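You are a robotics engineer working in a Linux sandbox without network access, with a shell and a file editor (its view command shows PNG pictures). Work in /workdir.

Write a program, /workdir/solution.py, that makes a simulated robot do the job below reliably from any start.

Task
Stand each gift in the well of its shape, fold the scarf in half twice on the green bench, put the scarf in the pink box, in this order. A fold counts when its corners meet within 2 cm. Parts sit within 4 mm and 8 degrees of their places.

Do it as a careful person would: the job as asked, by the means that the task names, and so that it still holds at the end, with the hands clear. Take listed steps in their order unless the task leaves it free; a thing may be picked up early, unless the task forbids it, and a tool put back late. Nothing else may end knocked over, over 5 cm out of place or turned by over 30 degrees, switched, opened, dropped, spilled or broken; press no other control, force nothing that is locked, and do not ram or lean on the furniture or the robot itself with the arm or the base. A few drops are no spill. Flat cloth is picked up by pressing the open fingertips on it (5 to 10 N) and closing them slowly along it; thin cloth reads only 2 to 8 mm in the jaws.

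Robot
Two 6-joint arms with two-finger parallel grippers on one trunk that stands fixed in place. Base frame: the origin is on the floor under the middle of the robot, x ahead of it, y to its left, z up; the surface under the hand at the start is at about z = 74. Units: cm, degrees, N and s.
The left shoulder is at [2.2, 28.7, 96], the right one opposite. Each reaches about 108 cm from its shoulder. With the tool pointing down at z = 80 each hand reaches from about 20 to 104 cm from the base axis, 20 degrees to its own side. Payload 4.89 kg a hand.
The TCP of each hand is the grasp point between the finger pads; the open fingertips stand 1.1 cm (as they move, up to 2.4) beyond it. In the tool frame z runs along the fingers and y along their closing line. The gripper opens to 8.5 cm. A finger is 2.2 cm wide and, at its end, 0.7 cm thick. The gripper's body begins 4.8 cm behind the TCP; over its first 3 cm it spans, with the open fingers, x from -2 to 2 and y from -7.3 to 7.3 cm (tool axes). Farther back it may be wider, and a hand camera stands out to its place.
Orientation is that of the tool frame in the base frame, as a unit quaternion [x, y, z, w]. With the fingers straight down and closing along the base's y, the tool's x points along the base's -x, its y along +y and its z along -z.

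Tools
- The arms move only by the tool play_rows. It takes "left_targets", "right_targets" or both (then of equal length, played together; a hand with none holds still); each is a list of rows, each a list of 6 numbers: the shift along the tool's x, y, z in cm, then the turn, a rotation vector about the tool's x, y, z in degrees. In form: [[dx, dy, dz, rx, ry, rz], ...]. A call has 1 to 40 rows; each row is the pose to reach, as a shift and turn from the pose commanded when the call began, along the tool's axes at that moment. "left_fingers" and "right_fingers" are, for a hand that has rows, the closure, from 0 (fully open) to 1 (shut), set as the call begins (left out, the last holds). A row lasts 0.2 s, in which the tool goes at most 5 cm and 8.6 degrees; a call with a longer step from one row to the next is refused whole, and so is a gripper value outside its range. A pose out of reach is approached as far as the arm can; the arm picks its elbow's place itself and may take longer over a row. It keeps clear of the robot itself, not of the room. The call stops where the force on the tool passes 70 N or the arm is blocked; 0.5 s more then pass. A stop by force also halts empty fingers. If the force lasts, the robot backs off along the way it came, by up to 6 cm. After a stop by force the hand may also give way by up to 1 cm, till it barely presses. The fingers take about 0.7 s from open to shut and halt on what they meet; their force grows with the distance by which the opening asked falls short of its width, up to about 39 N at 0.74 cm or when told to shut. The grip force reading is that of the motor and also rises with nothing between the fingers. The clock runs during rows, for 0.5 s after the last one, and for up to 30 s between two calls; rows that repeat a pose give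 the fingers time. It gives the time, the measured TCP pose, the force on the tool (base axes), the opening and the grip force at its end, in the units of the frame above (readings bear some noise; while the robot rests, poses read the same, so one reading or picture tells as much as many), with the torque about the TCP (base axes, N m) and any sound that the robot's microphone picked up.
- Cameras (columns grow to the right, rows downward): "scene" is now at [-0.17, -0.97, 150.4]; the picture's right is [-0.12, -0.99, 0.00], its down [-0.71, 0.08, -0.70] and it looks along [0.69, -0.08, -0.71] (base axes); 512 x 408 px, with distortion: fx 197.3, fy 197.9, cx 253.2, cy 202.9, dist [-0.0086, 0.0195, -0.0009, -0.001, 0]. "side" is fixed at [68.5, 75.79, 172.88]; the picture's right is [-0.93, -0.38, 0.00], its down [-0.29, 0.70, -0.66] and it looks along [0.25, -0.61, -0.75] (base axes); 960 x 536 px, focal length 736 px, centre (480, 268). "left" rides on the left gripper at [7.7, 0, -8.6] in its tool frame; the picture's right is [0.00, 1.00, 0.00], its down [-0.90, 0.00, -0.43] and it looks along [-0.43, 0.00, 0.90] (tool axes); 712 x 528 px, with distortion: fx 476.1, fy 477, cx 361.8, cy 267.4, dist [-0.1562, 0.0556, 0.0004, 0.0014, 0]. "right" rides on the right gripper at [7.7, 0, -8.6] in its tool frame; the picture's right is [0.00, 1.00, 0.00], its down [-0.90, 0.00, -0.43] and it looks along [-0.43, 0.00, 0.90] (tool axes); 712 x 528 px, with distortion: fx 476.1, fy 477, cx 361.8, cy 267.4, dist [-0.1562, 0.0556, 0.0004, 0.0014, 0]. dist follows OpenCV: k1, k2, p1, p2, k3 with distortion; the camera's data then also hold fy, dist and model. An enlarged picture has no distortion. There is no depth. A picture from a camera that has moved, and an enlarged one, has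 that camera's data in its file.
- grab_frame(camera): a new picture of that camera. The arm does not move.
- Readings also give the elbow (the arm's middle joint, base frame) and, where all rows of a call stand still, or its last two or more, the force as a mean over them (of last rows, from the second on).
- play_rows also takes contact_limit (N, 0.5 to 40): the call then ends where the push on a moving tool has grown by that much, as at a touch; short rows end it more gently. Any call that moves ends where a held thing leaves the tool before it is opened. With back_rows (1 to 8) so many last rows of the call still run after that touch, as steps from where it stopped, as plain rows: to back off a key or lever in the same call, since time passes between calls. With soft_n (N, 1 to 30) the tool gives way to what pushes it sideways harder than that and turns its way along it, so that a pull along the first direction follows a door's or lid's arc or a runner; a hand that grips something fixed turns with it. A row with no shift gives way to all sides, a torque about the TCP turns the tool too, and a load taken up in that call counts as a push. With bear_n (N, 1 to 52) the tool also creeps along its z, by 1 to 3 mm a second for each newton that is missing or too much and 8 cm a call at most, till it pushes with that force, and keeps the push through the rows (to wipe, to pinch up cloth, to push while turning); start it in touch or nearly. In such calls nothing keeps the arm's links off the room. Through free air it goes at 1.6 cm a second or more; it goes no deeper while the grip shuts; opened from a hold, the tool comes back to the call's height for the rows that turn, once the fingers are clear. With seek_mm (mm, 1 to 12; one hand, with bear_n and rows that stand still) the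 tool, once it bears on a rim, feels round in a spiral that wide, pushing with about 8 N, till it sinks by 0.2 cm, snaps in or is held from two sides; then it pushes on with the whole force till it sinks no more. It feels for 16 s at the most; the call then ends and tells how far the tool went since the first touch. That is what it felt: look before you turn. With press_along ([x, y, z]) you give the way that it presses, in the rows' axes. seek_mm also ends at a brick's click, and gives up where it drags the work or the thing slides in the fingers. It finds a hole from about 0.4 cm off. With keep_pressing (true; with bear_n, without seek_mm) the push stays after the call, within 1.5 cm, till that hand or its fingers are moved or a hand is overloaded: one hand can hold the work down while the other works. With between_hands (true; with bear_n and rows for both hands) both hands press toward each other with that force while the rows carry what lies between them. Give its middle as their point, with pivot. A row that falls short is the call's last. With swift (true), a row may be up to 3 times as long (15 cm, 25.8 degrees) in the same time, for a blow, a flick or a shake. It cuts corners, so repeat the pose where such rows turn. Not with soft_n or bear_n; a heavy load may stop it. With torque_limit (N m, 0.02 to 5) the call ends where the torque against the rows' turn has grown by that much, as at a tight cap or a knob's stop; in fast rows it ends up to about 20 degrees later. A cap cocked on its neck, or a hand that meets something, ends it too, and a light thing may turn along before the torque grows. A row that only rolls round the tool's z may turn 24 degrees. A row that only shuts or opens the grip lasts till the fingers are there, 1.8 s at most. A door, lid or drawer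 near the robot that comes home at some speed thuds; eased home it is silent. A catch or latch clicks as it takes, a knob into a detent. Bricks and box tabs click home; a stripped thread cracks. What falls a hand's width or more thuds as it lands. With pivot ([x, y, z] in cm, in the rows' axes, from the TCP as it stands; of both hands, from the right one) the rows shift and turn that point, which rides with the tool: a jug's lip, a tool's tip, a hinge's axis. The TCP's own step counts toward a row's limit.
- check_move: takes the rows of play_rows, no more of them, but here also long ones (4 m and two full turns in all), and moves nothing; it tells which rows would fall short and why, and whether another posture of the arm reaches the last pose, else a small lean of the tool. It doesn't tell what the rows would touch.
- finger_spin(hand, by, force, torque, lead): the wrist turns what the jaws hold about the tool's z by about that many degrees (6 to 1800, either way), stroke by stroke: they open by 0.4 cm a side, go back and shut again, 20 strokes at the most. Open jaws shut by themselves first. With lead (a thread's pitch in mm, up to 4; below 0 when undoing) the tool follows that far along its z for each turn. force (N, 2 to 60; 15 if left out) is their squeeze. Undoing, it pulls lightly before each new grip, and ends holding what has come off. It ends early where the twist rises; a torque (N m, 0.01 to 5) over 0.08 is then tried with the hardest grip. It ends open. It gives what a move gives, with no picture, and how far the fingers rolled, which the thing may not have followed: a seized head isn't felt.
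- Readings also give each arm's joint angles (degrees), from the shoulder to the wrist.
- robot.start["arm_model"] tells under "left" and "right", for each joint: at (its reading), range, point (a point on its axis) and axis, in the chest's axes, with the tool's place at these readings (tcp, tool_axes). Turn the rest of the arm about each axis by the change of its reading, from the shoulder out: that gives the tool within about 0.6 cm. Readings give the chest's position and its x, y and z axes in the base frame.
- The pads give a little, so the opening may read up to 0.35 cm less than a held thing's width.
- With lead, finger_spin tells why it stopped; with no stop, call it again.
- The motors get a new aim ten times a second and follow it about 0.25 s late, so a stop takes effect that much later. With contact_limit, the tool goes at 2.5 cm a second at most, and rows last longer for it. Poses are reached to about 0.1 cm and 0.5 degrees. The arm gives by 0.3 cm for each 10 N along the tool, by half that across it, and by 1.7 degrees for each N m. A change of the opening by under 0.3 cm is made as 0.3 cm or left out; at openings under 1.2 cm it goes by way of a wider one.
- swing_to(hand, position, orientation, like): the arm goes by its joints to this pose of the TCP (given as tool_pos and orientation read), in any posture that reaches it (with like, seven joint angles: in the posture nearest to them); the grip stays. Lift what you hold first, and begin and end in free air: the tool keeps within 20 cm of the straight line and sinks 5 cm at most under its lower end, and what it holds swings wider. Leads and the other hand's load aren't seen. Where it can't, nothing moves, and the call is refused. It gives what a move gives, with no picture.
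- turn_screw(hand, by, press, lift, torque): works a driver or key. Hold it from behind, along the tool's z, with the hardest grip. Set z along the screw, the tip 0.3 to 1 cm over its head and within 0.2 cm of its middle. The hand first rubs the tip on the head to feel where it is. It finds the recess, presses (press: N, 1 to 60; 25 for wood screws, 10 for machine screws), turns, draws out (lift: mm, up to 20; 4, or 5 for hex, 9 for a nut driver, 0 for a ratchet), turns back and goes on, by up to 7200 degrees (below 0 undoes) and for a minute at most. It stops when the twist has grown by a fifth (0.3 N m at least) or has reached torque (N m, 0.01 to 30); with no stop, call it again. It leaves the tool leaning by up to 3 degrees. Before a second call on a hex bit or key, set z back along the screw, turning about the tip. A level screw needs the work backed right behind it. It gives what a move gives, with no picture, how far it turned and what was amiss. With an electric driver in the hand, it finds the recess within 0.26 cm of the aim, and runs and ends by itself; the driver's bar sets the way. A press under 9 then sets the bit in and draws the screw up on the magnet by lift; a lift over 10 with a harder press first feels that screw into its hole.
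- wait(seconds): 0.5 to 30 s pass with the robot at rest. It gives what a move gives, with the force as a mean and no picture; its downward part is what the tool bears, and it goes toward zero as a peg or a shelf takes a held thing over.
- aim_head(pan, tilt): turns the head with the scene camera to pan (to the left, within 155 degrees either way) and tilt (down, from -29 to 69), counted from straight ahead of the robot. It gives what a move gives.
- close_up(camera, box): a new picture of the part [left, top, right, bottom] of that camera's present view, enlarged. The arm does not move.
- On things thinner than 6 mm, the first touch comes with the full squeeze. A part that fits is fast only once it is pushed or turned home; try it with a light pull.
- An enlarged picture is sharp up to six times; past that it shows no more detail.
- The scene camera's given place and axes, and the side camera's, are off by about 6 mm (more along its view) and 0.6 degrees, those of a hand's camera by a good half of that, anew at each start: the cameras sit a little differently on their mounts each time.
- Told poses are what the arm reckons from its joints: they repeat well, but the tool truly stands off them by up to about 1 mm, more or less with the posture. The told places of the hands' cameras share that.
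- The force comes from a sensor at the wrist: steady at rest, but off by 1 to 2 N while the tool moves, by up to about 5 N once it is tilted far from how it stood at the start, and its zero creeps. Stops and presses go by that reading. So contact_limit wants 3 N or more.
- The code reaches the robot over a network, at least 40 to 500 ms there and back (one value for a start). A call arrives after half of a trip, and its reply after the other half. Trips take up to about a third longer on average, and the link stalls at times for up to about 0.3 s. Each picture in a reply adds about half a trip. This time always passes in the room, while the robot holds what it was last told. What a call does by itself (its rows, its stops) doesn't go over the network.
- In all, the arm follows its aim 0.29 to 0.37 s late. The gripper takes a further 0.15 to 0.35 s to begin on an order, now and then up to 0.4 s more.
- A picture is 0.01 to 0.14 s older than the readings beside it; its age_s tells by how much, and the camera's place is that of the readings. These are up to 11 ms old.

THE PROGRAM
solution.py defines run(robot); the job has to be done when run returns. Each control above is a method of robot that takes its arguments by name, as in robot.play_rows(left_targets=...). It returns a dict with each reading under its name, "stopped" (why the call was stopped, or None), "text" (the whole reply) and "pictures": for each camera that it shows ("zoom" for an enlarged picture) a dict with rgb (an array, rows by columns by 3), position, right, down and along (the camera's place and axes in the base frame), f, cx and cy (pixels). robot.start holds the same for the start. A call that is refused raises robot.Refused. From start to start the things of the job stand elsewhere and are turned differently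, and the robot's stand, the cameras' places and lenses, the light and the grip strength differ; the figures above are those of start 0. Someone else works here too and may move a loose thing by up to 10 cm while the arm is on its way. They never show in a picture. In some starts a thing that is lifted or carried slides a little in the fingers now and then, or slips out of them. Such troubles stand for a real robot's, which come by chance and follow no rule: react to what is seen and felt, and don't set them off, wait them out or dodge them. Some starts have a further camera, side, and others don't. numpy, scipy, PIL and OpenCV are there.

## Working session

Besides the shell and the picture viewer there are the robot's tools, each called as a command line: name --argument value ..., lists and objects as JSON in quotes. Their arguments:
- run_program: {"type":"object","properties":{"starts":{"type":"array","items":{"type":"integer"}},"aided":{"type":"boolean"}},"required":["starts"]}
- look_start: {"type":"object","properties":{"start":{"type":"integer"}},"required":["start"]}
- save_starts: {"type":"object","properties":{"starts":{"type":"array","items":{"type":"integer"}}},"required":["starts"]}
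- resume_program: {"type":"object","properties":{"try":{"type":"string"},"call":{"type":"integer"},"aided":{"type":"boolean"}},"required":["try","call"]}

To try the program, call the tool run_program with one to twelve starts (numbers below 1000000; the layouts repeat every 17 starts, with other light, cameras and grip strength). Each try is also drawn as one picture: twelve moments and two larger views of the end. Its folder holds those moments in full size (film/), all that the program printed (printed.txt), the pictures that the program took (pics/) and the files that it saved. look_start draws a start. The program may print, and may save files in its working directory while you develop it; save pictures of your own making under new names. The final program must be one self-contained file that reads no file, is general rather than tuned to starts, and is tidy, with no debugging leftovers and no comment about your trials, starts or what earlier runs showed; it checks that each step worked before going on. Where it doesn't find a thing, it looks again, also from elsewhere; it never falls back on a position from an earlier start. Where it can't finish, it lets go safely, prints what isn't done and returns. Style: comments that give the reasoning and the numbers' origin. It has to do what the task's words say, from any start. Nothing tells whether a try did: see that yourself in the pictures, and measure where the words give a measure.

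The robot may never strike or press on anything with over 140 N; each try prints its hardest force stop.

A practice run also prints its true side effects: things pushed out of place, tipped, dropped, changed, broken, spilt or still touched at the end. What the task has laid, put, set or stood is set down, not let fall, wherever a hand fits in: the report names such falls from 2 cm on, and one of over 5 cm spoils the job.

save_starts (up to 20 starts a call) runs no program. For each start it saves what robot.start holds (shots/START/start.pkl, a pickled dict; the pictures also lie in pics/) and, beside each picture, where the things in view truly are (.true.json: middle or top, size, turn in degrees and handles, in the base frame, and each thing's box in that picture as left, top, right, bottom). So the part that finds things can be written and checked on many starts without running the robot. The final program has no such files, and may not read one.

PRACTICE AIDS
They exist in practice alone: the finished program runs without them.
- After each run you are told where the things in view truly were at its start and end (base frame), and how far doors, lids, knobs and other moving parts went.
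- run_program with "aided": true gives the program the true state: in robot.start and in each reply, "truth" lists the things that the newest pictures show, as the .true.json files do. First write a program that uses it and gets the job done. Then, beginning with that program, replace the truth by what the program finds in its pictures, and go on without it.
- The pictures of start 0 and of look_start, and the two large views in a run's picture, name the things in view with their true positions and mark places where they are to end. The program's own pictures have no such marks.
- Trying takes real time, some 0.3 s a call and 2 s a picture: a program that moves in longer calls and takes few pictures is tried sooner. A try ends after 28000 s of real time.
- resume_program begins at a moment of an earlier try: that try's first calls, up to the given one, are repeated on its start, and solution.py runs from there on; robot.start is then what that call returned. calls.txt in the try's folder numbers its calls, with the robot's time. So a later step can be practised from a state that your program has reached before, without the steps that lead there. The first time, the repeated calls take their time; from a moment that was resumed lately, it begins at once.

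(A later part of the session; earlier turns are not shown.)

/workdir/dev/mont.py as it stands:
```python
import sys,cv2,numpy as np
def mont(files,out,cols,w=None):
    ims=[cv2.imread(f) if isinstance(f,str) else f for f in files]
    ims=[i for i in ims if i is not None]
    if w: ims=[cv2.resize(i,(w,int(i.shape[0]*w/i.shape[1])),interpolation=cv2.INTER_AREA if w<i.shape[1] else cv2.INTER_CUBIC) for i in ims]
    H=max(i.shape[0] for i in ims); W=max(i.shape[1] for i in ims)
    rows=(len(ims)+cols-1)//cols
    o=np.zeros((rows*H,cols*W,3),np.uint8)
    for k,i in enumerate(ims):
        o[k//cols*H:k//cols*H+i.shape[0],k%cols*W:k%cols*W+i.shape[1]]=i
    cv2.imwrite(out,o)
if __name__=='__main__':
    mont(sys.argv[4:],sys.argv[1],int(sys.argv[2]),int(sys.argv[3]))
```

View /workdir/v/a.png

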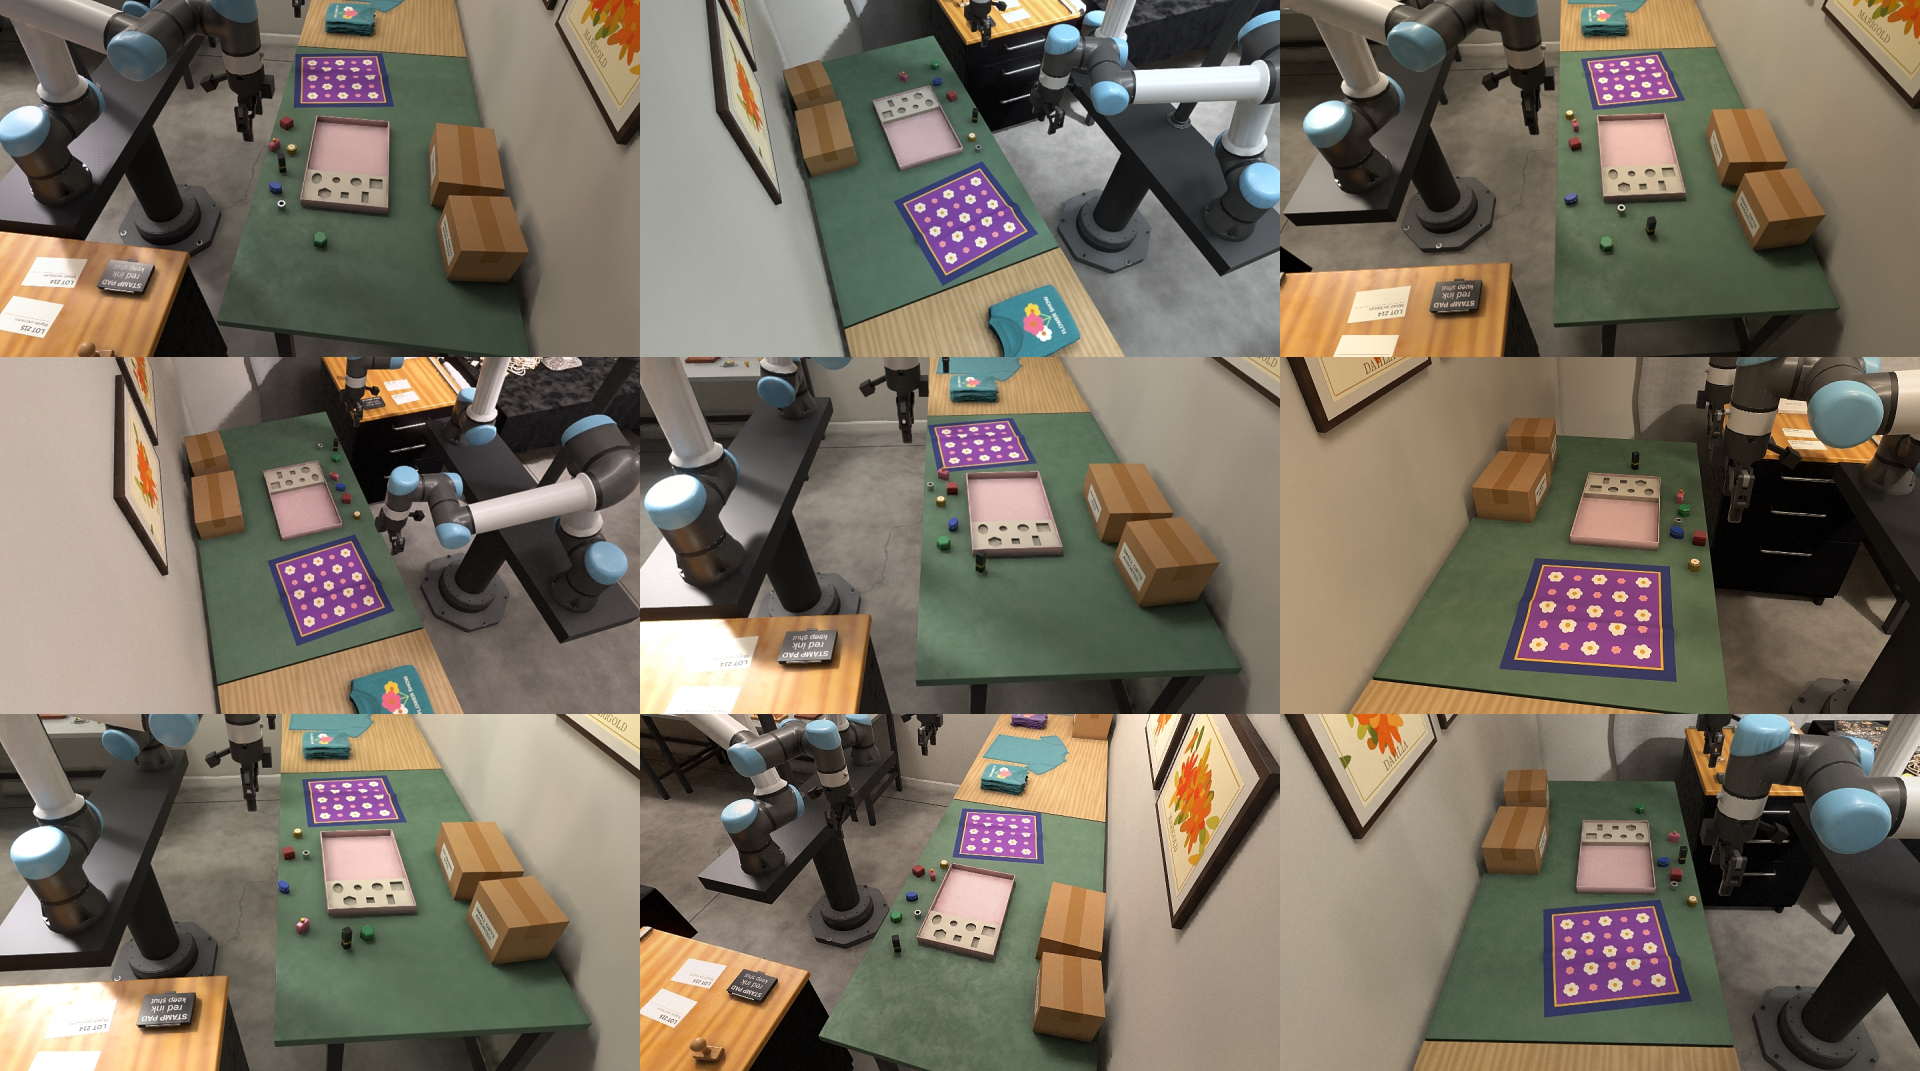

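View /workdir/v/b.png

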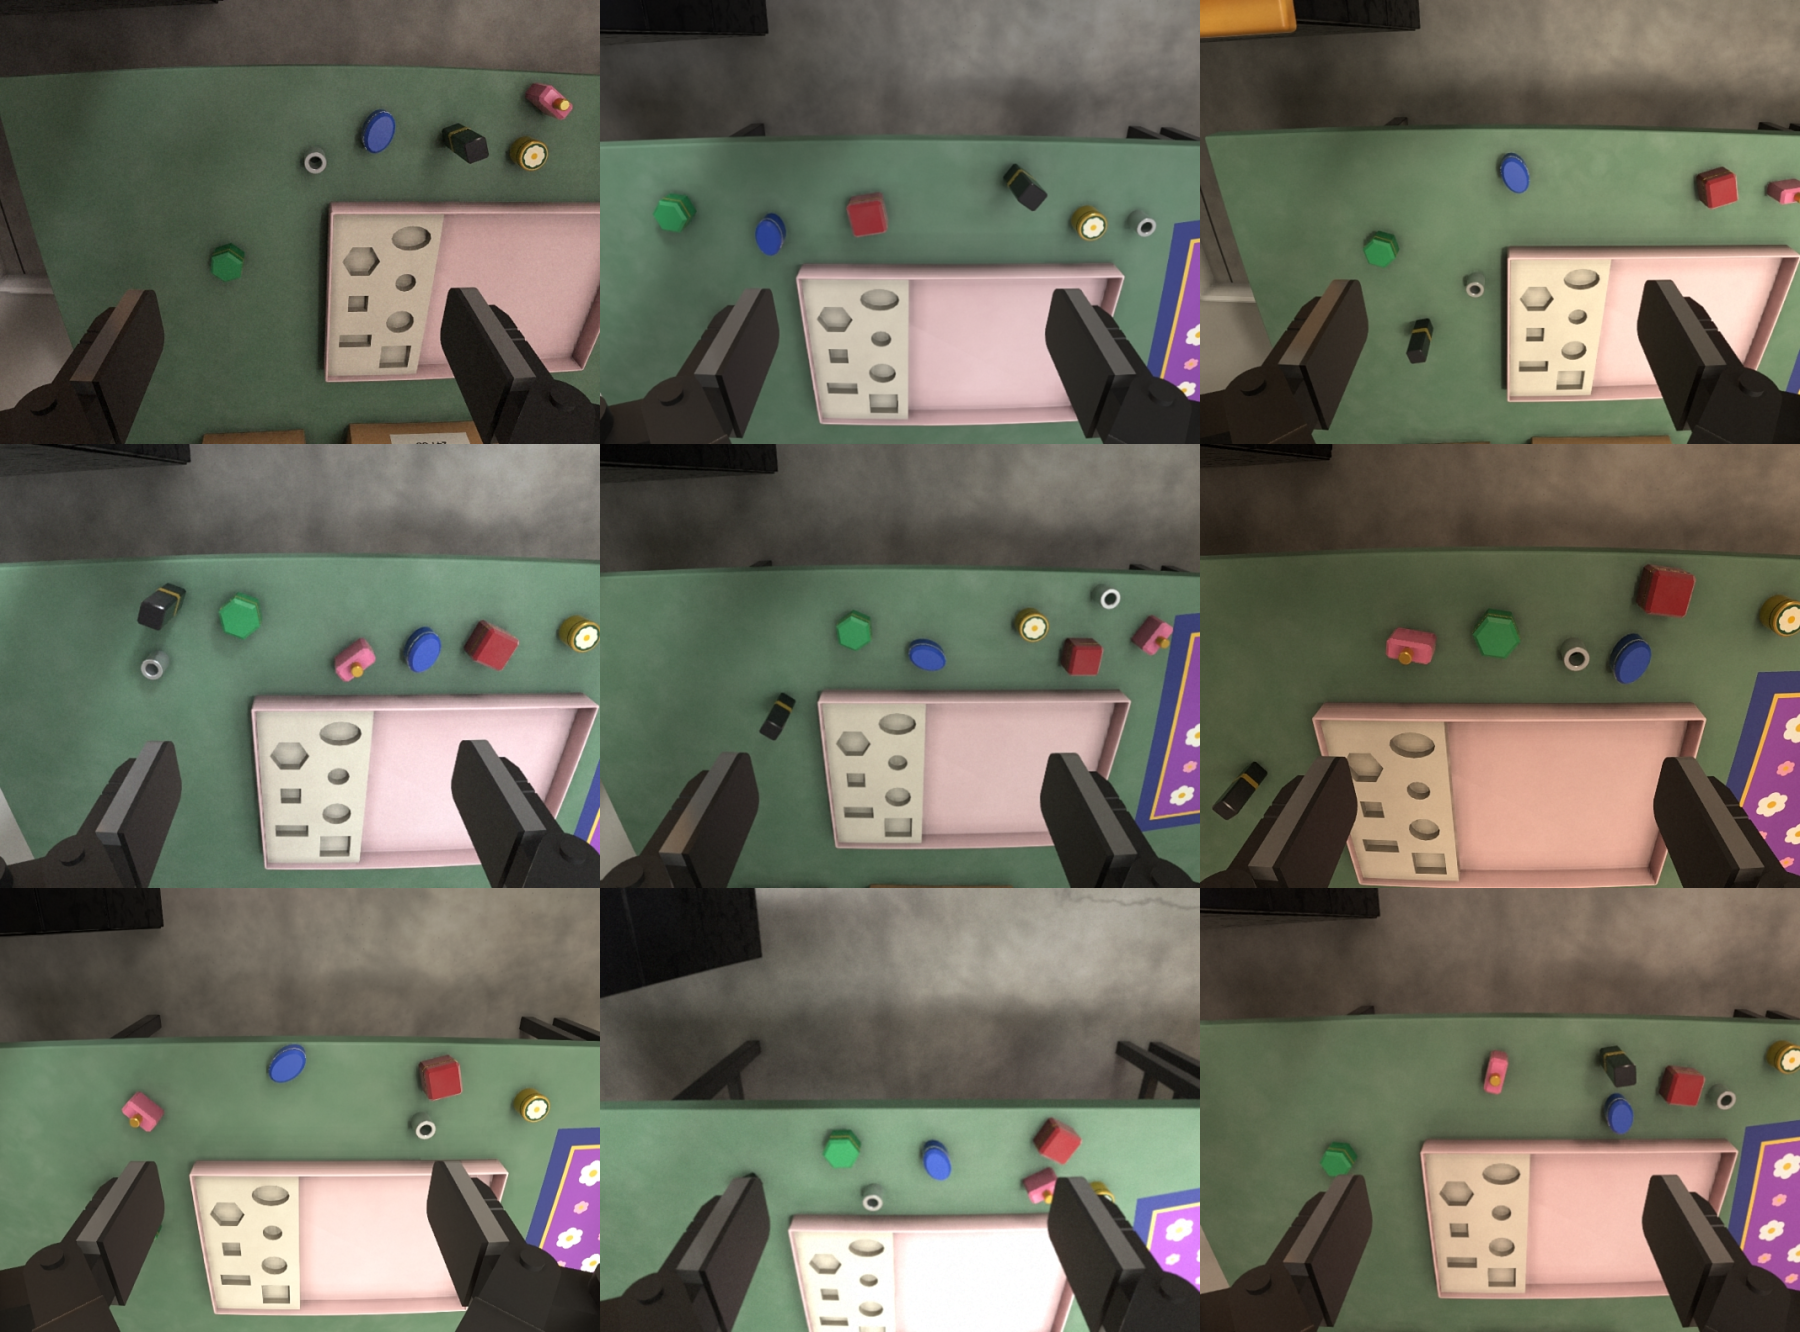

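```bash
cd /workdir; cat > dev/base.py <<'E'
import numpy as np, cv2, pickle, time
from scipy.spatial.transform import Rotation as Rot, Slerp

DOWN = Rot.from_quat([0, 1, 0, 0])
def ori(yaw=0, lean=0, roll=0):
    """fingers down, turned by yaw about z; lean>0 tips the fingers away from the camera side (forward)"""
    return Rot.from_euler('z', yaw, degrees=True) * Rot.from_euler('x', roll, degrees=True) * Rot.from_euler('y', -lean, degrees=True) * DOWN

class B:
    def __init__(s, robot):
        s.r = robot; s.last = robot.start; s.n = 0
    def pose(s, h):
        return np.array(s.last[h + '_tool_pos']), Rot.from_quat(s.last[h + '_orientation'])
    def rows(s, h, p, R, n):
        p0, R0 = s.pose(h)
        d = R0.inv().apply(np.array(p) - p0); w = (R0.inv() * R).as_rotvec(degrees=True)
        return [list(map(float, np.r_[d, w] * k / n)) for k in range(1, n + 1)]
    def need(s, h, p, R, step=4.0, turn=8.0):
        p0, R0 = s.pose(h)
        return max(1, int(np.ceil(max(np.linalg.norm(np.array(p) - p0) / step, np.degrees((R0.inv() * R).magnitude()) / turn))))
    def go(s, step=4.0, turn=8.0, hold=0, left=None, right=None, **kw):
        t = {h: v for h, v in (('left', left), ('right', right)) if v is not None}
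        n = max(s.need(h, v[0], v[1], step, turn) for h, v in t.items())
        for h, v in t.items():
            rows = s.rows(h, v[0], v[1], n)
            kw[h + '_targets'] = rows + [rows[-1]] * hold
            if len(v) > 2: kw[h + '_fingers'] = v[2]
        s.last = s.r.play_rows(**kw)
        return s.last
    def pic(s, cam, name=None, box=None):
        rep = s.r.grab_frame(camera=cam) if box is None else s.r.close_up(camera=cam, box=box)
        p = list(rep['pictures'].values())[0]
        if name:
            pickle.dump({'pic': p, 'rep': {k: v for k, v in rep.items() if k != 'pictures'}, 'last': {k: v for k, v in s.last.items() if k != 'pictures'}}, open(name + '.pkl', 'wb'))
        return p
E
cat > dev/e1.py <<'E'
def run(robot):
    b = B(robot)
    t=time.time()
    rep = b.go(right=([84, -30.5, 90], ori(0)), left=([75,24,105],ori(0)))
    print(rep['text']); print(rep.keys(), list(rep['pictures']), time.time()-t)
    rep = robot.grab_frame(camera='right'); print(rep['text'], rep.keys())
    rep = robot.close_up(camera='right', box=[200,100,500,400]); print(rep['text'], rep.keys(), {k:(v if k!='rgb' else v.shape) for k,v in rep['pictures']['zoom'].items()})
    for i,(yaw,lean,z) in enumerate([(0,-25,92),(0,0,88),(90,0,88),(-90,0,88),(45,-25,92)]):
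        R=ori(yaw,lean)
        # put the optical axis on the insert
        cam=np.array([7.7,0,-8.6]); ax=R.apply([-0.43,0,0.9])
        dist=24
        p=np.array([84,-30.5,76])-ax*dist-R.apply(cam)
        rep=b.go(right=(p,R)); print(p, rep['right_tool_pos'], rep['right_orientation'], R.as_quat(), rep['stopped'], rep['right_joint angles'], rep['clock'], time.time()-t)
        b.pic('right',f'ins{i}')
    b.go(right=([75,-20,95],ori(0,-10)))
    b.pic('right','g0')
    for i,(x,y) in enumerate([(64.5,-3.8),(64.9,-12.4),(63.1,3.1),(59,-5.2),(64.1,-19.3),(61.7,-44.4),(78.8,-44.8)]):
        R=ori(0,0); ax=R.apply([-0.43,0,0.9])
        p=np.array([x,y,76])-ax*22-R.apply(cam)
        if i==0: b.go(left=([75,35,105],ori(0)))
        rep=b.go(right=(p,R)); print(p, rep['right_tool_pos'], rep['stopped'])
        b.pic('right',f'gift{i}',box=[356-80,264-80,356+80,264+80])
    b.pic('left','scarf')
    for h in ('left','right'):
        for tgt in ([100,10,75.2],[105,10,75.2],[110,10,75.2],[111,-5,75.2],[108,30,75.2],[103,42,75.2]):
            for lean in (0,20,40):
                rep=robot.check_move(**{h+'_targets':b.rows(h,tgt,ori(0,lean),1)})
                print(h,tgt,lean,rep['text'][:300], [k for k in rep if k not in('text',)])
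    print(time.time()-t)
E
cat dev/base.py dev/e1.py > solution.py
```

```text
(no output)
```

run_program --starts '[0]' --aided true

```text
start 0: the program ran to its end; ended at 56 s after 67 calls; force stops 0; side effects: none; picture: runs/002_start0/film.png
truly, at the start (base frame, cm): ring box middle [64.5, -3.8, 75.5], turned -91.0 degrees; scent bottle middle [64.9, -12.4, 76.2], turned -100.0 degrees; pill box middle [63.1, 3.1, 75.2], turned -67.0 degrees; lipstick case middle [59.0, -5.2, 77.2], turned -105.0 degrees; scarf ring middle [64.1, -19.3, 75.2], turned -83.0 degrees; brooch box middle [61.7, -44.4, 75.4], turned 164.0 degrees; locket box middle [78.8, -44.8, 75.3], turned -104.0 degrees; scarf middle [84.3, 24.1, 74.1], its own corners [[65.8, 41.1, 74.0], [66.8, 5.9, 74.0], [102.8, 6.8, 74.0], [101.8, 42.3, 74.0]], 100% lying open; green bench top [92.7, -12.5, 74.0], turned -90.0 degrees; pink box top [84.0, -12.5, 74.4], turned -90.0 degrees; pink box middle [84.0, -18.5, 75.5], turned -90.0 degrees
truly, at the end (base frame, cm): ring box middle [64.5, -3.8, 75.5], turned -91.0 degrees; scent bottle middle [64.9, -12.4, 76.2], turned -100.0 degrees; pill box middle [63.1, 3.1, 75.2], turned -67.0 degrees; lipstick case middle [59.0, -5.2, 77.2], turned -105.0 degrees; scarf ring middle [64.1, -19.3, 75.2], turned -83.0 degrees; brooch box middle [61.7, -44.4, 75.4], turned 164.0 degrees; locket box middle [78.8, -44.8, 75.3], turned -104.0 degrees; scarf middle [84.3, 24.1, 74.1], its own corners [[65.8, 41.1, 74.0], [66.8, 5.9, 74.0], [102.8, 6.8, 74.0], [101.8, 42.3, 74.0]], 100% lying open; green bench top [92.7, -12.5, 74.0], turned -90.0 degrees; pink box top [84.0, -12.5, 74.4], turned -90.0 degrees; pink box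 middle [84.0, -18.5, 75.5], turned -90.0 degrees; sealed novelty carton middle [118.0, -47.0, 81.0], turned -85.0 degrees; folded teal t-shirt middle [78.6, 67.9, 79.2], turned -91.0 degrees; folded teal t-shirt middle [79.4, 67.3, 77.1], turned -89.0 degrees; folded teal t-shirt middle [79.2, 67.7, 75.0], turned -89.0 degrees
truly, parts that move: ink pad lid turns from 0 (shut) to 175 (open) degrees: -0 at the start, -0 to -0 on the way, -0 at the end
r); short by 17.1 cm and 11.0 degrees; no clear posture reaches the last pose from here) ['stopped', 'right hand would fall short', 'truth', 'pictures']
right [111, -5, 75.2] 0 right hand would fall short: row 1 (row 1: joint 3 at its end (1 is at the shoulder); short by 23.3 cm and 0.0 degrees; no clear posture reaches the last pose from here) ['stopped', 'right hand would fall short', 'truth', 'pictures']
right [111, -5, 75.2] 20 right hand would fall short: row 1 (row 1: joint 3 at its end (1 is at the shoulder); short by 16.0 cm and 5.0 degrees; no clear posture reaches the last pose from here) ['stopped', 'right hand would fall short', 'truth', 'pictures']
right [111, -5, 75.2] 40 right hand would fall short: row 1 (row 1: joint 3 at its end (1 is at the shoulder); short by 9.3 cm and 7.0 degrees; no clear posture reaches the last pose from here) ['stopped', 'right hand would fall short', 'truth', 'pictures']
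right [108, 30, 75.2] 0 right hand would fall short: row 1 (row 1: joint 3 at its end (1 is at the shoulder); short by 42.2 cm and 0.0 degrees; no clear posture reaches the last pose from here) ['stopped', 'right hand would fall short', 'truth', 'pictures']
right [108, 30, 75.2] 20 right hand would fall short: row 1 (row 1: joint 3 at its end (1 is at the shoulder); short by 36.0 cm and 8.0 degrees; no clear posture reaches the last pose from here) ['stopped', 'right hand would fall short', 'truth', 'pictures']
right [108, 30, 75.2] 40 right hand would fall short: row 1 (row 1: joint 3 at its end (1 is at the shoulder); short by 30.0 cm and 14.0 degrees; no clear posture reaches the last pose from here) ['stopped', 'right hand would fall short', 'truth', 'pictures']
right [103, 42, 75.2] 0 right hand would fall short: row 1 (row 1: joint 3 at its end (1 is at the shoulder); short by 47.4 cm and 0.0 degrees; no clear posture reaches the last pose from here) ['stopped', 'right hand would fall short', 'truth', 'pictures']
right [103, 42, 75.2] 20 right hand would fall short: row 1 (row 1: joint 3 at its end (1 is at the shoulder); short by 41.0 cm and 8.0 degrees; no clear posture reaches the last pose from here) ['stopped', 'right hand would fall short', 'truth', 'pictures']
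right [103, 42, 75.2] 40 right hand would fall short: row 1 (row 1: joint 3 at its end (1 is at the shoulder); short by 35.4 cm and 16.0 degrees; no clear posture reaches the last pose from here) ['stopped', 'right hand would fall short', 'truth', 'pictures']
71.83978319168091
```

```bash
cd /workdir; ls runs/002_start0 runs/002_start0/pics | head -80; cut -c1-260 runs/002_start0/printed.txt | sed "s/\['stopped', 'right.*//; s/\['stopped', 'left.*//"; head -5 runs/002_start0/calls.txt
```

```text
runs/002_start0:
calls.txt
film
film.png
g0.pkl
gift0.pkl
gift1.pkl
gift2.pkl
gift3.pkl
gift4.pkl
gift5.pkl
gift6.pkl
ins0.pkl
ins1.pkl
ins2.pkl
ins3.pkl
ins4.pkl
pics
printed.txt
scarf.pkl
solution.py

runs/002_start0/pics:
000_left.json
000_left.png
000_right.json
000_right.png
000_scene.json
000_scene.png
000_side.json
000_side.png
002_right.json
002_right.png
003_zoom.json
003_zoom.png
006_right.json
006_right.png
008_right.json
008_right.png
011_right.json
011_right.png
014_right.json
014_right.png
017_right.json
017_right.png
019_right.json
019_right.png
023_zoom.json
023_zoom.png
025_zoom.json
025_zoom.png
027_zoom.json
027_zoom.png
030_zoom.json
030_zoom.png
032_zoom.json
032_zoom.png
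035_zoom.json
035_zoom.png
037_zoom.json
037_zoom.png
038_left.json
038_left.png
clock: 2.5
left_tool_pos: [74.95, 24.04, 105.07]
left_orientation: [0.0, 1.0, -0.001, -0.001]
left_wrist_force: [-0.1, 0.2, -0.3]
left_ft_torque: [-0.03, -0.03, 0.0]
left_grip_width: 8.5
left_grasp_force: 0.1
left_joint angles: [3.7, 29.6, 0.0, 65.8, 95.3, 89.9, 3.7]
left_elbow: [26.88, 39.89, 132.88]
right_tool_pos: [83.99, -30.38, 89.99]
right_orientation: [-0.003, 1.0, 0.0, 0.0]
right_wrist_force: [-0.5, 0.0, -0.2]
right_ft_torque: [0.01, -0.07, 0.0]
right_grip_width: 8.5
right_grasp_force: 0.1
right_joint angles: [-1.3, 45.4, 0.0, 61.9, 107.3, 90.0, -1.6]
right_elbow: [36.31, -42.0, 125.81]
left joints allow a turn about the tool's z of: [170.0, -170.0]
right joints allow a turn about the tool's z of: [170.0, -170.0]
chest position: [0.01, 0.01, 96.01]
chest axes: [[1.0, 0.0, 0.0], [0.0, 1.0, 0.0], [0.0, 0.0, 1.0]]
head pan, tilt: [-6.6, 45.6]
dict_keys(['stopped', 'text', 'clock', 'left_tool_pos', 'left_orientation', 'left_wrist_force', 'left_ft_torque', 'left_grip_width', 'left_grasp_force', 'left_joint angles', 'left_elbow', 'right_tool_pos', 'right_orientation', 'right_wrist_force', 'right_ft_to
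taken dict_keys(['stopped', 'text', 'taken', 'truth', 'pictures'])
1.70 times; it has an f, cx and cy of its own dict_keys(['stopped', 'text', '1.70 times; it has an f, cx and cy of its own', 'truth', 'pictures']) {'position': array([ 76.32, -30.48,  98.63]), 'right': array([-0.005 ,  1.    ,  0.0011]), 'down': array([0.9014,
[ 87.119511   -30.5         88.88926108] [86.59, -30.56, 89.08] [0.002, 0.984, 0.001, -0.177] [ 0.          0.97629601  0.         -0.21643961] None [-1.3, 74.2, 0.0, 4.4, 58.3, 90.2, -1.0] 5.3 6.962605714797974
[ 81.38 -30.5   89.  ] [81.34, -30.49, 89.03] [-0.001, 1.0, -0.002, -0.002] [0. 1. 0. 0.] None [-1.4, 42.2, 0.0, 69.0, 111.1, 90.2, -1.4] 7.6 10.315943241119385
[ 84.   -33.12  89.  ] [83.97, -33.09, 88.97] [-0.706, 0.708, 0.001, -0.001] [-0.70710678  0.70710678  0.          0.        ] None [-3.3, 45.4, 0.0, 63.4, 108.6, 90.0, -93.1] 11.5 14.212332487106323
[ 84.   -27.88  89.  ] [83.94, -27.92, 88.99] [0.707, 0.707, 0.002, -0.001] [0.70710678 0.70710678 0.         0.        ] None [0.4, 46.3, 0.0, 61.7, 108.2, 89.8, 90.4] 17.5 20.20025658607483
[ 86.20582738 -28.29417262  88.88926108] [86.23, -28.29, 88.93] [-0.374, 0.902, -0.086, -0.199] [-0.37361231  0.9019799  -0.08282785 -0.19996413] None [5.0, 72.9, 0.0, 8.8, 62.3, 106.1, -37.3] 22.5 26.171550750732422
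[62.74 -3.8  87.2 ] [62.74, -3.79, 87.18] None
[ 63.14 -12.4   87.2 ] [63.11, -12.44, 87.21] None
[61.34  3.1  87.2 ] [61.41, 3.16, 87.24] None
[57.24 -5.2  87.2 ] [57.22, -5.21, 87.1] None
[ 62.34 -19.3   87.2 ] [62.27, -19.33, 87.2] None
[ 59.94 -44.4   87.2 ] [59.94, -44.41, 87.33] None
[ 77.04 -44.8   87.2 ] [77.05, -44.78, 87.18] None
left [100, 10, 75.2] 0 left hand would fall short: row 1 (row 1: joint 3 at its end (1 is at the shoulder); short by 10.5 cm and 0.0 degrees; no clear posture reaches the last pose from here) 
left [100, 10, 75.2] 20 every row is in reach ['stopped', 'every row is in reach', 'truth', 'pictures']
left [100, 10, 75.2] 40 every row is in reach ['stopped', 'every row is in reach', 'truth', 'pictures']
left [105, 10, 75.2] 0 left hand would fall short: row 1 (row 1: joint 3 at its end (1 is at the shoulder); short by 17.0 cm and 0.0 degrees; no clear posture reaches the last pose from here) 
left [105, 10, 75.2] 20 left hand would fall short: row 1 (row 1: joint 3 at its end (1 is at the shoulder); short by 6.7 cm and 3.0 degrees; no clear posture reaches the last pose from here) 
left [105, 10, 75.2] 40 every row is in reach ['stopped', 'every row is in reach', 'truth', 'pictures']
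left [110, 10, 75.2] 0 left hand would fall short: row 1 (row 1: joint 3 at its end (1 is at the shoulder); short by 22.7 cm and 0.0 degrees; no clear posture reaches the last pose from here) 
left [110, 10, 75.2] 20 left hand would fall short: row 1 (row 1: joint 3 at its end (1 is at the shoulder); short by 14.0 cm and 6.0 degrees; no clear posture reaches the last pose from here) 
left [110, 10, 75.2] 40 left hand would fall short: row 1 (row 1: joint 3 at its end (1 is at the shoulder); short by 5.9 cm and 5.0 degrees; no clear posture reaches the last pose from here) 
left [111, -5, 75.2] 0 left hand would fall short: row 1 (row 1: joint 3 at its end (1 is at the shoulder); short by 31.3 cm and 0.0 degrees; no clear posture reaches the last pose from here) 
left [111, -5, 75.2] 20 left hand would fall short: row 1 (row 1: joint 3 at its end (1 is at the shoulder); short by 23.6 cm and 7.0 degrees; no clear posture reaches the last pose from here) 
left [111, -5, 75.2] 40 left hand would fall short: row 1 (row 1: joint 3 at its end (1 is at the shoulder); short by 15.8 cm and 10.0 degrees; no clear posture reaches the last pose from here) 
left [108, 30, 75.2] 0 left hand would fall short: row 1 (row 1: joint 3 at its end (1 is at the shoulder); short by 14.7 cm and 0.0 degrees; no clear posture reaches the last pose from here) 
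left [108, 30, 75.2] 20 left hand would fall short: row 1 (row 1: joint 3 at its end (1 is at the shoulder); short by 3.9 cm and 1.0 degrees; no clear posture reaches the last pose from here) 
left [108, 30, 75.2] 40 every row is in reach ['stopped', 'every row is in reach', 'truth', 'pictures']
left [103, 42, 75.2] 0 left hand would fall short: row 1 (row 1: joint 3 at its end (1 is at the shoulder); short by 6.8 cm and 0.0 degrees; no clear posture reaches the last pose from here; it does with the tool turned by [0.0, -30.0, 0.0] degrees about the b
left [103, 42, 75.2] 20 every row is in reach ['stopped', 'every row is in reach', 'truth', 'pictures']
left [103, 42, 75.2] 40 every row is in reach ['stopped', 'every row is in reach', 'truth', 'pictures']
right [100, 10, 75.2] 0 right hand would fall short: row 1 (row 1: joint 3 at its end (1 is at the shoulder); short by 20.6 cm and 0.0 degrees; no clear posture reaches the last pose from here) 
right [100, 10, 75.2] 20 right hand would fall short: row 1 (row 1: joint 3 at its end (1 is at the shoulder); short by 12.2 cm and 4.0 degrees; no clear posture reaches the last pose from here) 
right [100, 10, 75.2] 40 right hand would fall short: row 1 (row 1: joint 3 at its end (1 is at the shoulder); short by 5.4 cm and 3.0 degrees; no clear posture reaches the last pose from here) 
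right [105, 10, 75.2] 0 right hand would fall short: row 1 (row 1: joint 3 at its end (1 is at the shoulder); short by 25.8 cm and 0.0 degrees; no clear posture reaches the last pose from here) 
right [105, 10, 75.2] 20 right hand would fall short: row 1 (row 1: joint 3 at its end (1 is at the shoulder); short by 18.1 cm and 6.0 degrees; no clear posture reaches the last pose from here) 
right [105, 10, 75.2] 40 right hand would fall short: row 1 (row 1: joint 3 at its end (1 is at the shoulder); short by 11.3 cm and 7.0 degrees; no clear posture reaches the last pose from here) 
right [110, 10, 75.2] 0 right hand would fall short: row 1 (row 1: joint 3 at its end (1 is at the shoulder); short by 30.7 cm and 0.0 degrees; no clear posture reaches the last pose from here) 
right [110, 10, 75.2] 20 right hand would fall short: row 1 (row 1: joint 3 at its end (1 is at the shoulder); short by 23.8 cm and 7.0 degrees; no clear posture reaches the last pose from here) 
right [110, 10, 75.2] 40 right hand would fall short: row 1 (row 1: joint 3 at its end (1 is at the shoulder); short by 17.1 cm and 11.0 degrees; no clear posture reaches the last pose from here) 
right [111, -5, 75.2] 0 right hand would fall short: row 1 (row 1: joint 3 at its end (1 is at the shoulder); short by 23.3 cm and 0.0 degrees; no clear posture reaches the last pose from here) 
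right [111, -5, 75.2] 20 right hand would fall short: row 1 (row 1: joint 3 at its end (1 is at the shoulder); short by 16.0 cm and 5.0 degrees; no clear posture reaches the last pose from here) 
right [111, -5, 75.2] 40 right hand would fall short: row 1 (row 1: joint 3 at its end (1 is at the shoulder); short by 9.3 cm and 7.0 degrees; no clear posture reaches the last pose from here) 
right [108, 30, 75.2] 0 right hand would fall short: row 1 (row 1: joint 3 at its end (1 is at the shoulder); short by 42.2 cm and 0.0 degrees; no clear posture reaches the last pose from here) 
right [108, 30, 75.2] 20 right hand would fall short: row 1 (row 1: joint 3 at its end (1 is at the shoulder); short by 36.0 cm and 8.0 degrees; no clear posture reaches the last pose from here) 
right [108, 30, 75.2] 40 right hand would fall short: row 1 (row 1: joint 3 at its end (1 is at the shoulder); short by 30.0 cm and 14.0 degrees; no clear posture reaches the last pose from here) 
right [103, 42, 75.2] 0 right hand would fall short: row 1 (row 1: joint 3 at its end (1 is at the shoulder); short by 47.4 cm and 0.0 degrees; no clear posture reaches the last pose from here) 
right [103, 42, 75.2] 20 right hand would fall short: row 1 (row 1: joint 3 at its end (1 is at the shoulder); short by 41.0 cm and 8.0 degrees; no clear posture reaches the last pose from here) 
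right [103, 42, 75.2] 40 right hand would fall short: row 1 (row 1: joint 3 at its end (1 is at the shoulder); short by 35.4 cm and 16.0 degrees; no clear posture reaches the last pose from here) 
71.83978319168091
1 2.5 s play_rows
2 2.8 s grab_frame
3 3.3 s close_up
4 5.3 s play_rows
5 5.6 s grab_frame
```

```bash
cd /workdir; cd runs/002_start0; python3 ../../dev/mont.py ../../v/a.png 3 640 pics/{003_zoom,006_right,008_right,011_right,014_right,017_right}.png;  python3 ../../dev/mont.py ../../v/b.png 4 480 pics/{023,025,027,030,032,035,037}_zoom.png pics/038_left.png; cat pics/003_zoom.json pics/023_zoom.json; cat calls.txt | head -40; python3 -c "
import cv2; print(cv2.imread('pics/003_zoom.png').shape, cv2.imread('pics/023_zoom.png').shape)"
```

```text
{"position": [76.32, -30.48, 98.63], "right": [-0.005, 1.0, 0.0011], "down": [0.9014, 0.004, 0.4329], "along": [0.4329, 0.0031, -0.9015], "f": 807.5, "cx": 377.8, "cy": 294.5, "age_s": 0.11}{"position": [55.04, -3.8, 95.83], "right": [-0.0007, 1.0, 0.0008], "down": [0.903, 0.0003, 0.4297], "along": [0.4297, 0.0011, -0.903], "f": 1552.1, "cx": 375.5, "cy": 274.4, "age_s": 0.098}1 2.5 s play_rows
2 2.8 s grab_frame
3 3.3 s close_up
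4 5.3 s play_rows
5 5.6 s grab_frame
6 7.6 s play_rows
7 8.0 s grab_frame
8 11.5 s play_rows
9 11.8 s grab_frame
10 17.5 s play_rows
11 17.8 s grab_frame
12 22.5 s play_rows
13 22.8 s grab_frame
14 25.3 s play_rows
15 25.7 s grab_frame
16 27.4 s play_rows
17 29.7 s play_rows
18 30.1 s close_up
19 31.9 s play_rows
20 32.1 s close_up
21 34.0 s play_rows
22 34.4 s close_up
23 36.1 s play_rows
24 36.5 s close_up
25 38.4 s play_rows
26 38.7 s close_up
27 41.2 s play_rows
28 41.6 s close_up
29 43.9 s play_rows
30 44.2 s close_up
31 44.6 s grab_frame
32 45.1 s check_move
33 45.4 s check_move
34 45.6 s check_move
35 45.9 s check_move
36 46.3 s check_move
37 46.6 s check_move
38 46.9 s check_move
39 47.2 s check_move
40 47.5 s check_move
(526, 712, 3) (526, 712, 3)
```

View /workdir/v/a.png

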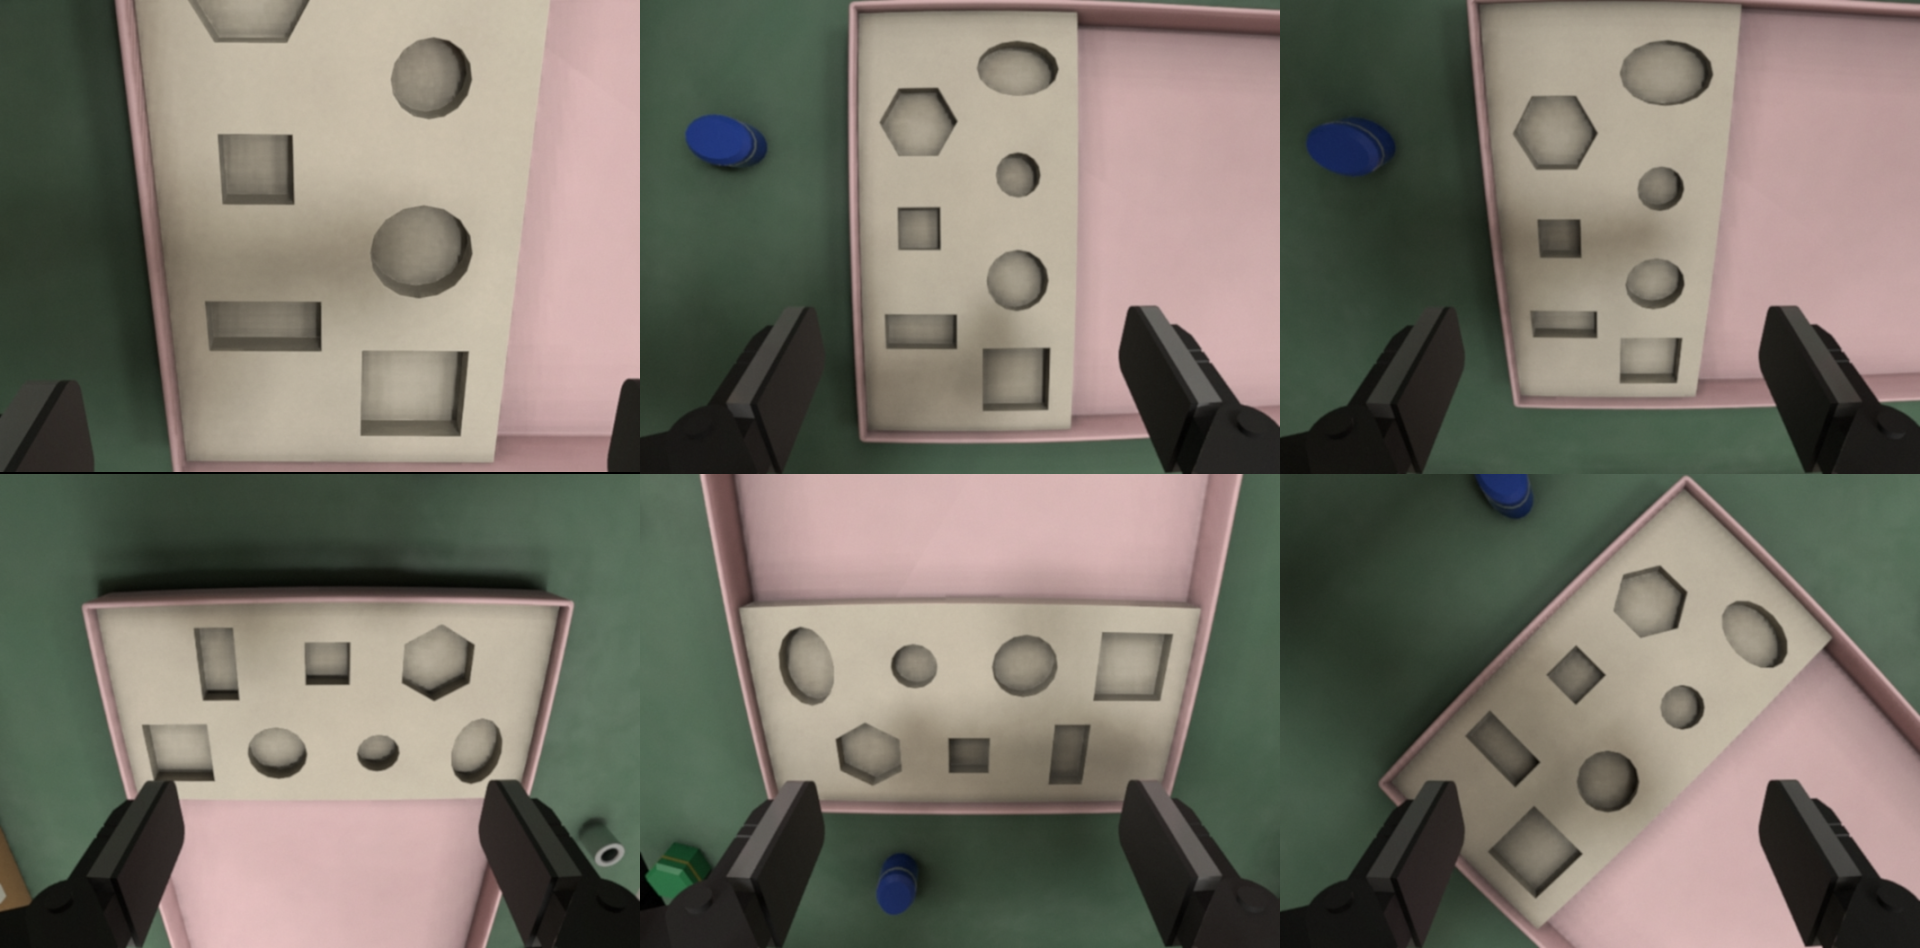

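View /workdir/v/b.png

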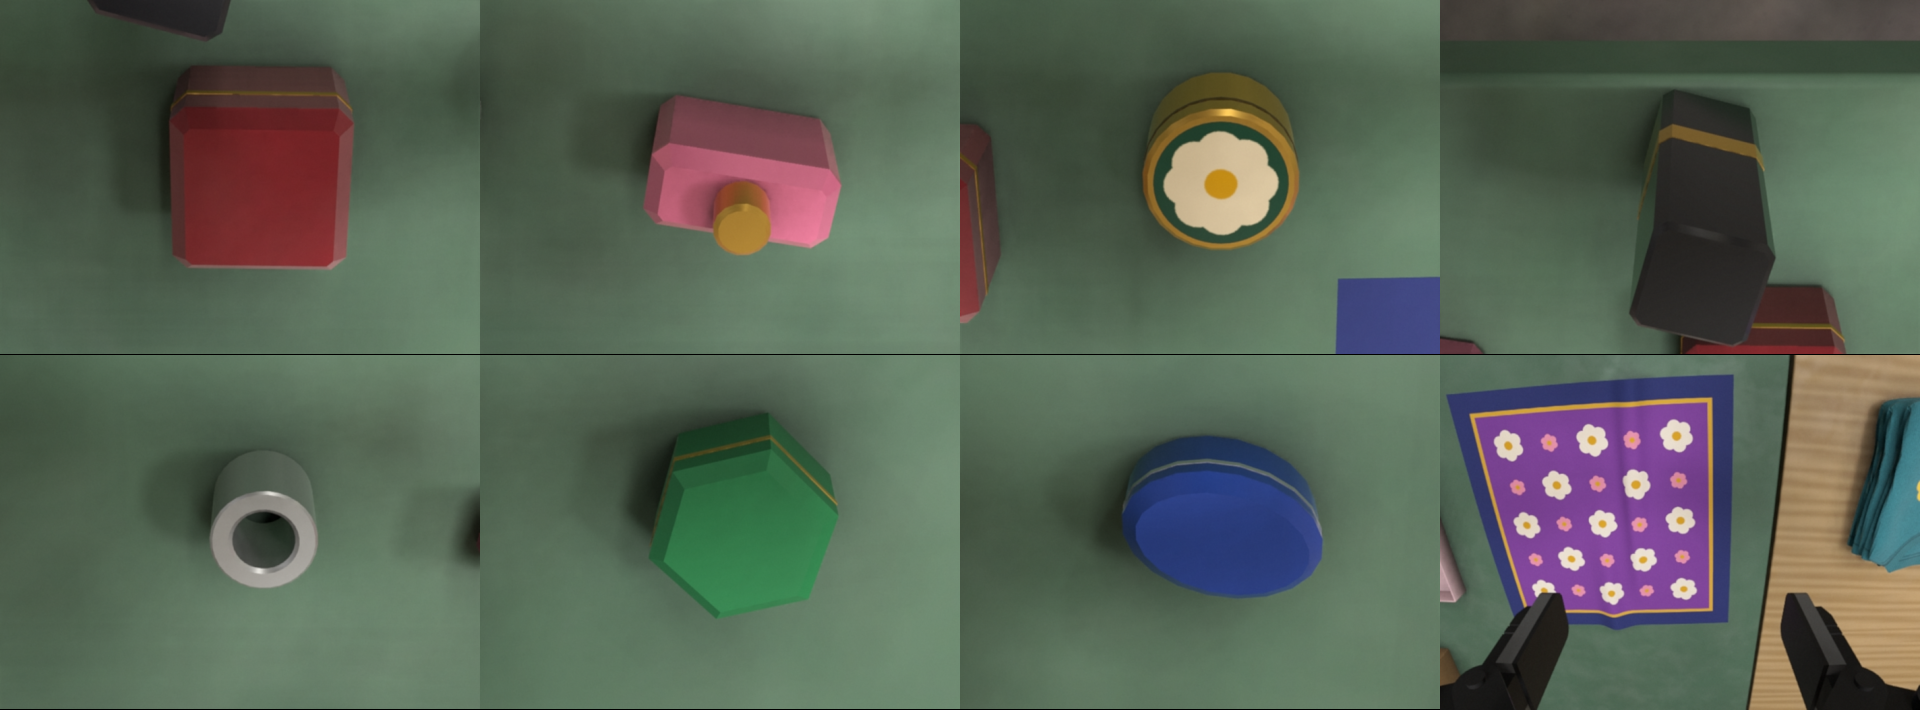

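```bash
cd /workdir; cat >> dev/base.py <<'E'
    def still(s, n=2, hands=('left',), **kw):
        for h in hands: kw[h + '_targets'] = [[0.0] * 6] * n
        s.last = s.r.play_rows(**kw); return s.last
    def show(s, tag, hands=('left','right')):
        r = s.last
        print(tag, 't', r['clock'], 'stop', r['stopped'], *[f"| {h[0]} {r[h+'_tool_pos']} F {r[h+'_wrist_force']} w {r[h+'_grip_width']} g {r[h+'_grasp_force']}" for h in hands])
    def side(s, centre, half=22, cam='side'):
        p = s.r.start['pictures'][cam]
        d = np.array(centre) - p['position']; z = d @ p['along']
        u = p['cx'] + p['f'] * (d @ p['right']) / z; v = p['cy'] + p['f'] * (d @ p['down']) / z; r = p['f'] * half / z
        H, W = p['rgb'].shape[:2]
        rep = s.r.close_up(camera=cam, box=[int(max(0, u - r * 1.5)), int(max(0, v - r)), int(min(W, u + r * 1.5)), int(min(H, v + r))])
        for t in rep.get('truth', []):
            if t['name'] == 'scarf': print('   scarf', {k: v for k, v in t.items() if k not in ('name', 'box')}); s.scarf = t
        return rep
E
cat > dev/e2.py <<'E'
def run(robot):
    b = B(robot)
    t=time.time()
    for c in (0,0.25,0.5,0.65,0.8,0.95):
        b.go(right=([66,-30,77.5],ori(0),c),hold=3); b.show('above',('right',))
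        b.go(right=([66,-30,74],ori(0)),step=0.3,contact_limit=3); b.show('touch',('right',))
        if c==0: print(b.last['text'])
    b.go(right=([66,-30,85],ori(0)))
    print(time.time()-t)
    # near corners
    L=np.array([65.8+2.0,41.1-2.5,77.5]); R=np.array([66.8+2.0,5.9+2.5,77.5])
    b.go(left=(L+[0,0,7],ori(0),0.55),right=(R+[0,0,7],ori(0),0.55))
    b.go(left=(L,ori(0)),right=(R,ori(0)))
    b.go(left=(L-[0,0,2],ori(0)),step=0.3,contact_limit=3); b.show('touch')
    b.go(right=(R-[0,0,2],ori(0)),step=0.3,contact_limit=3); b.show('touch')
    b.pic('left'); b.side([75,24,76])
    for h in ('left','right'):
        b.still(3,(h,),bear_n=7); b.show('bear'); 
        if h=='left': print(b.last['text'])
        for c in (0.62,0.7,0.78,0.86,0.93,1.0):
            b.still(3,(h,),bear_n=7,**{h+'_fingers':c}); b.show('close')
            if h=='left' and c in (0.7,0.86): b.pic('left')
        b.pic(h)
    print(time.time()-t)
    b.go(left=(L+[0,0,4],ori(0)),right=(R+[0,0,4],ori(0)),step=1); b.show('lift')
    b.pic('left'); b.pic('right'); b.side([75,24,76])
    b.go(left=(L+[0,0,14],ori(0)),right=(R+[0,0,14],ori(0)),step=1.5); b.show('lift')
    b.pic('left'); b.side([75,24,76])
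    print(time.time()-t)
E
cat dev/base.py dev/e2.py > solution.py
```

```text
(no output)
```

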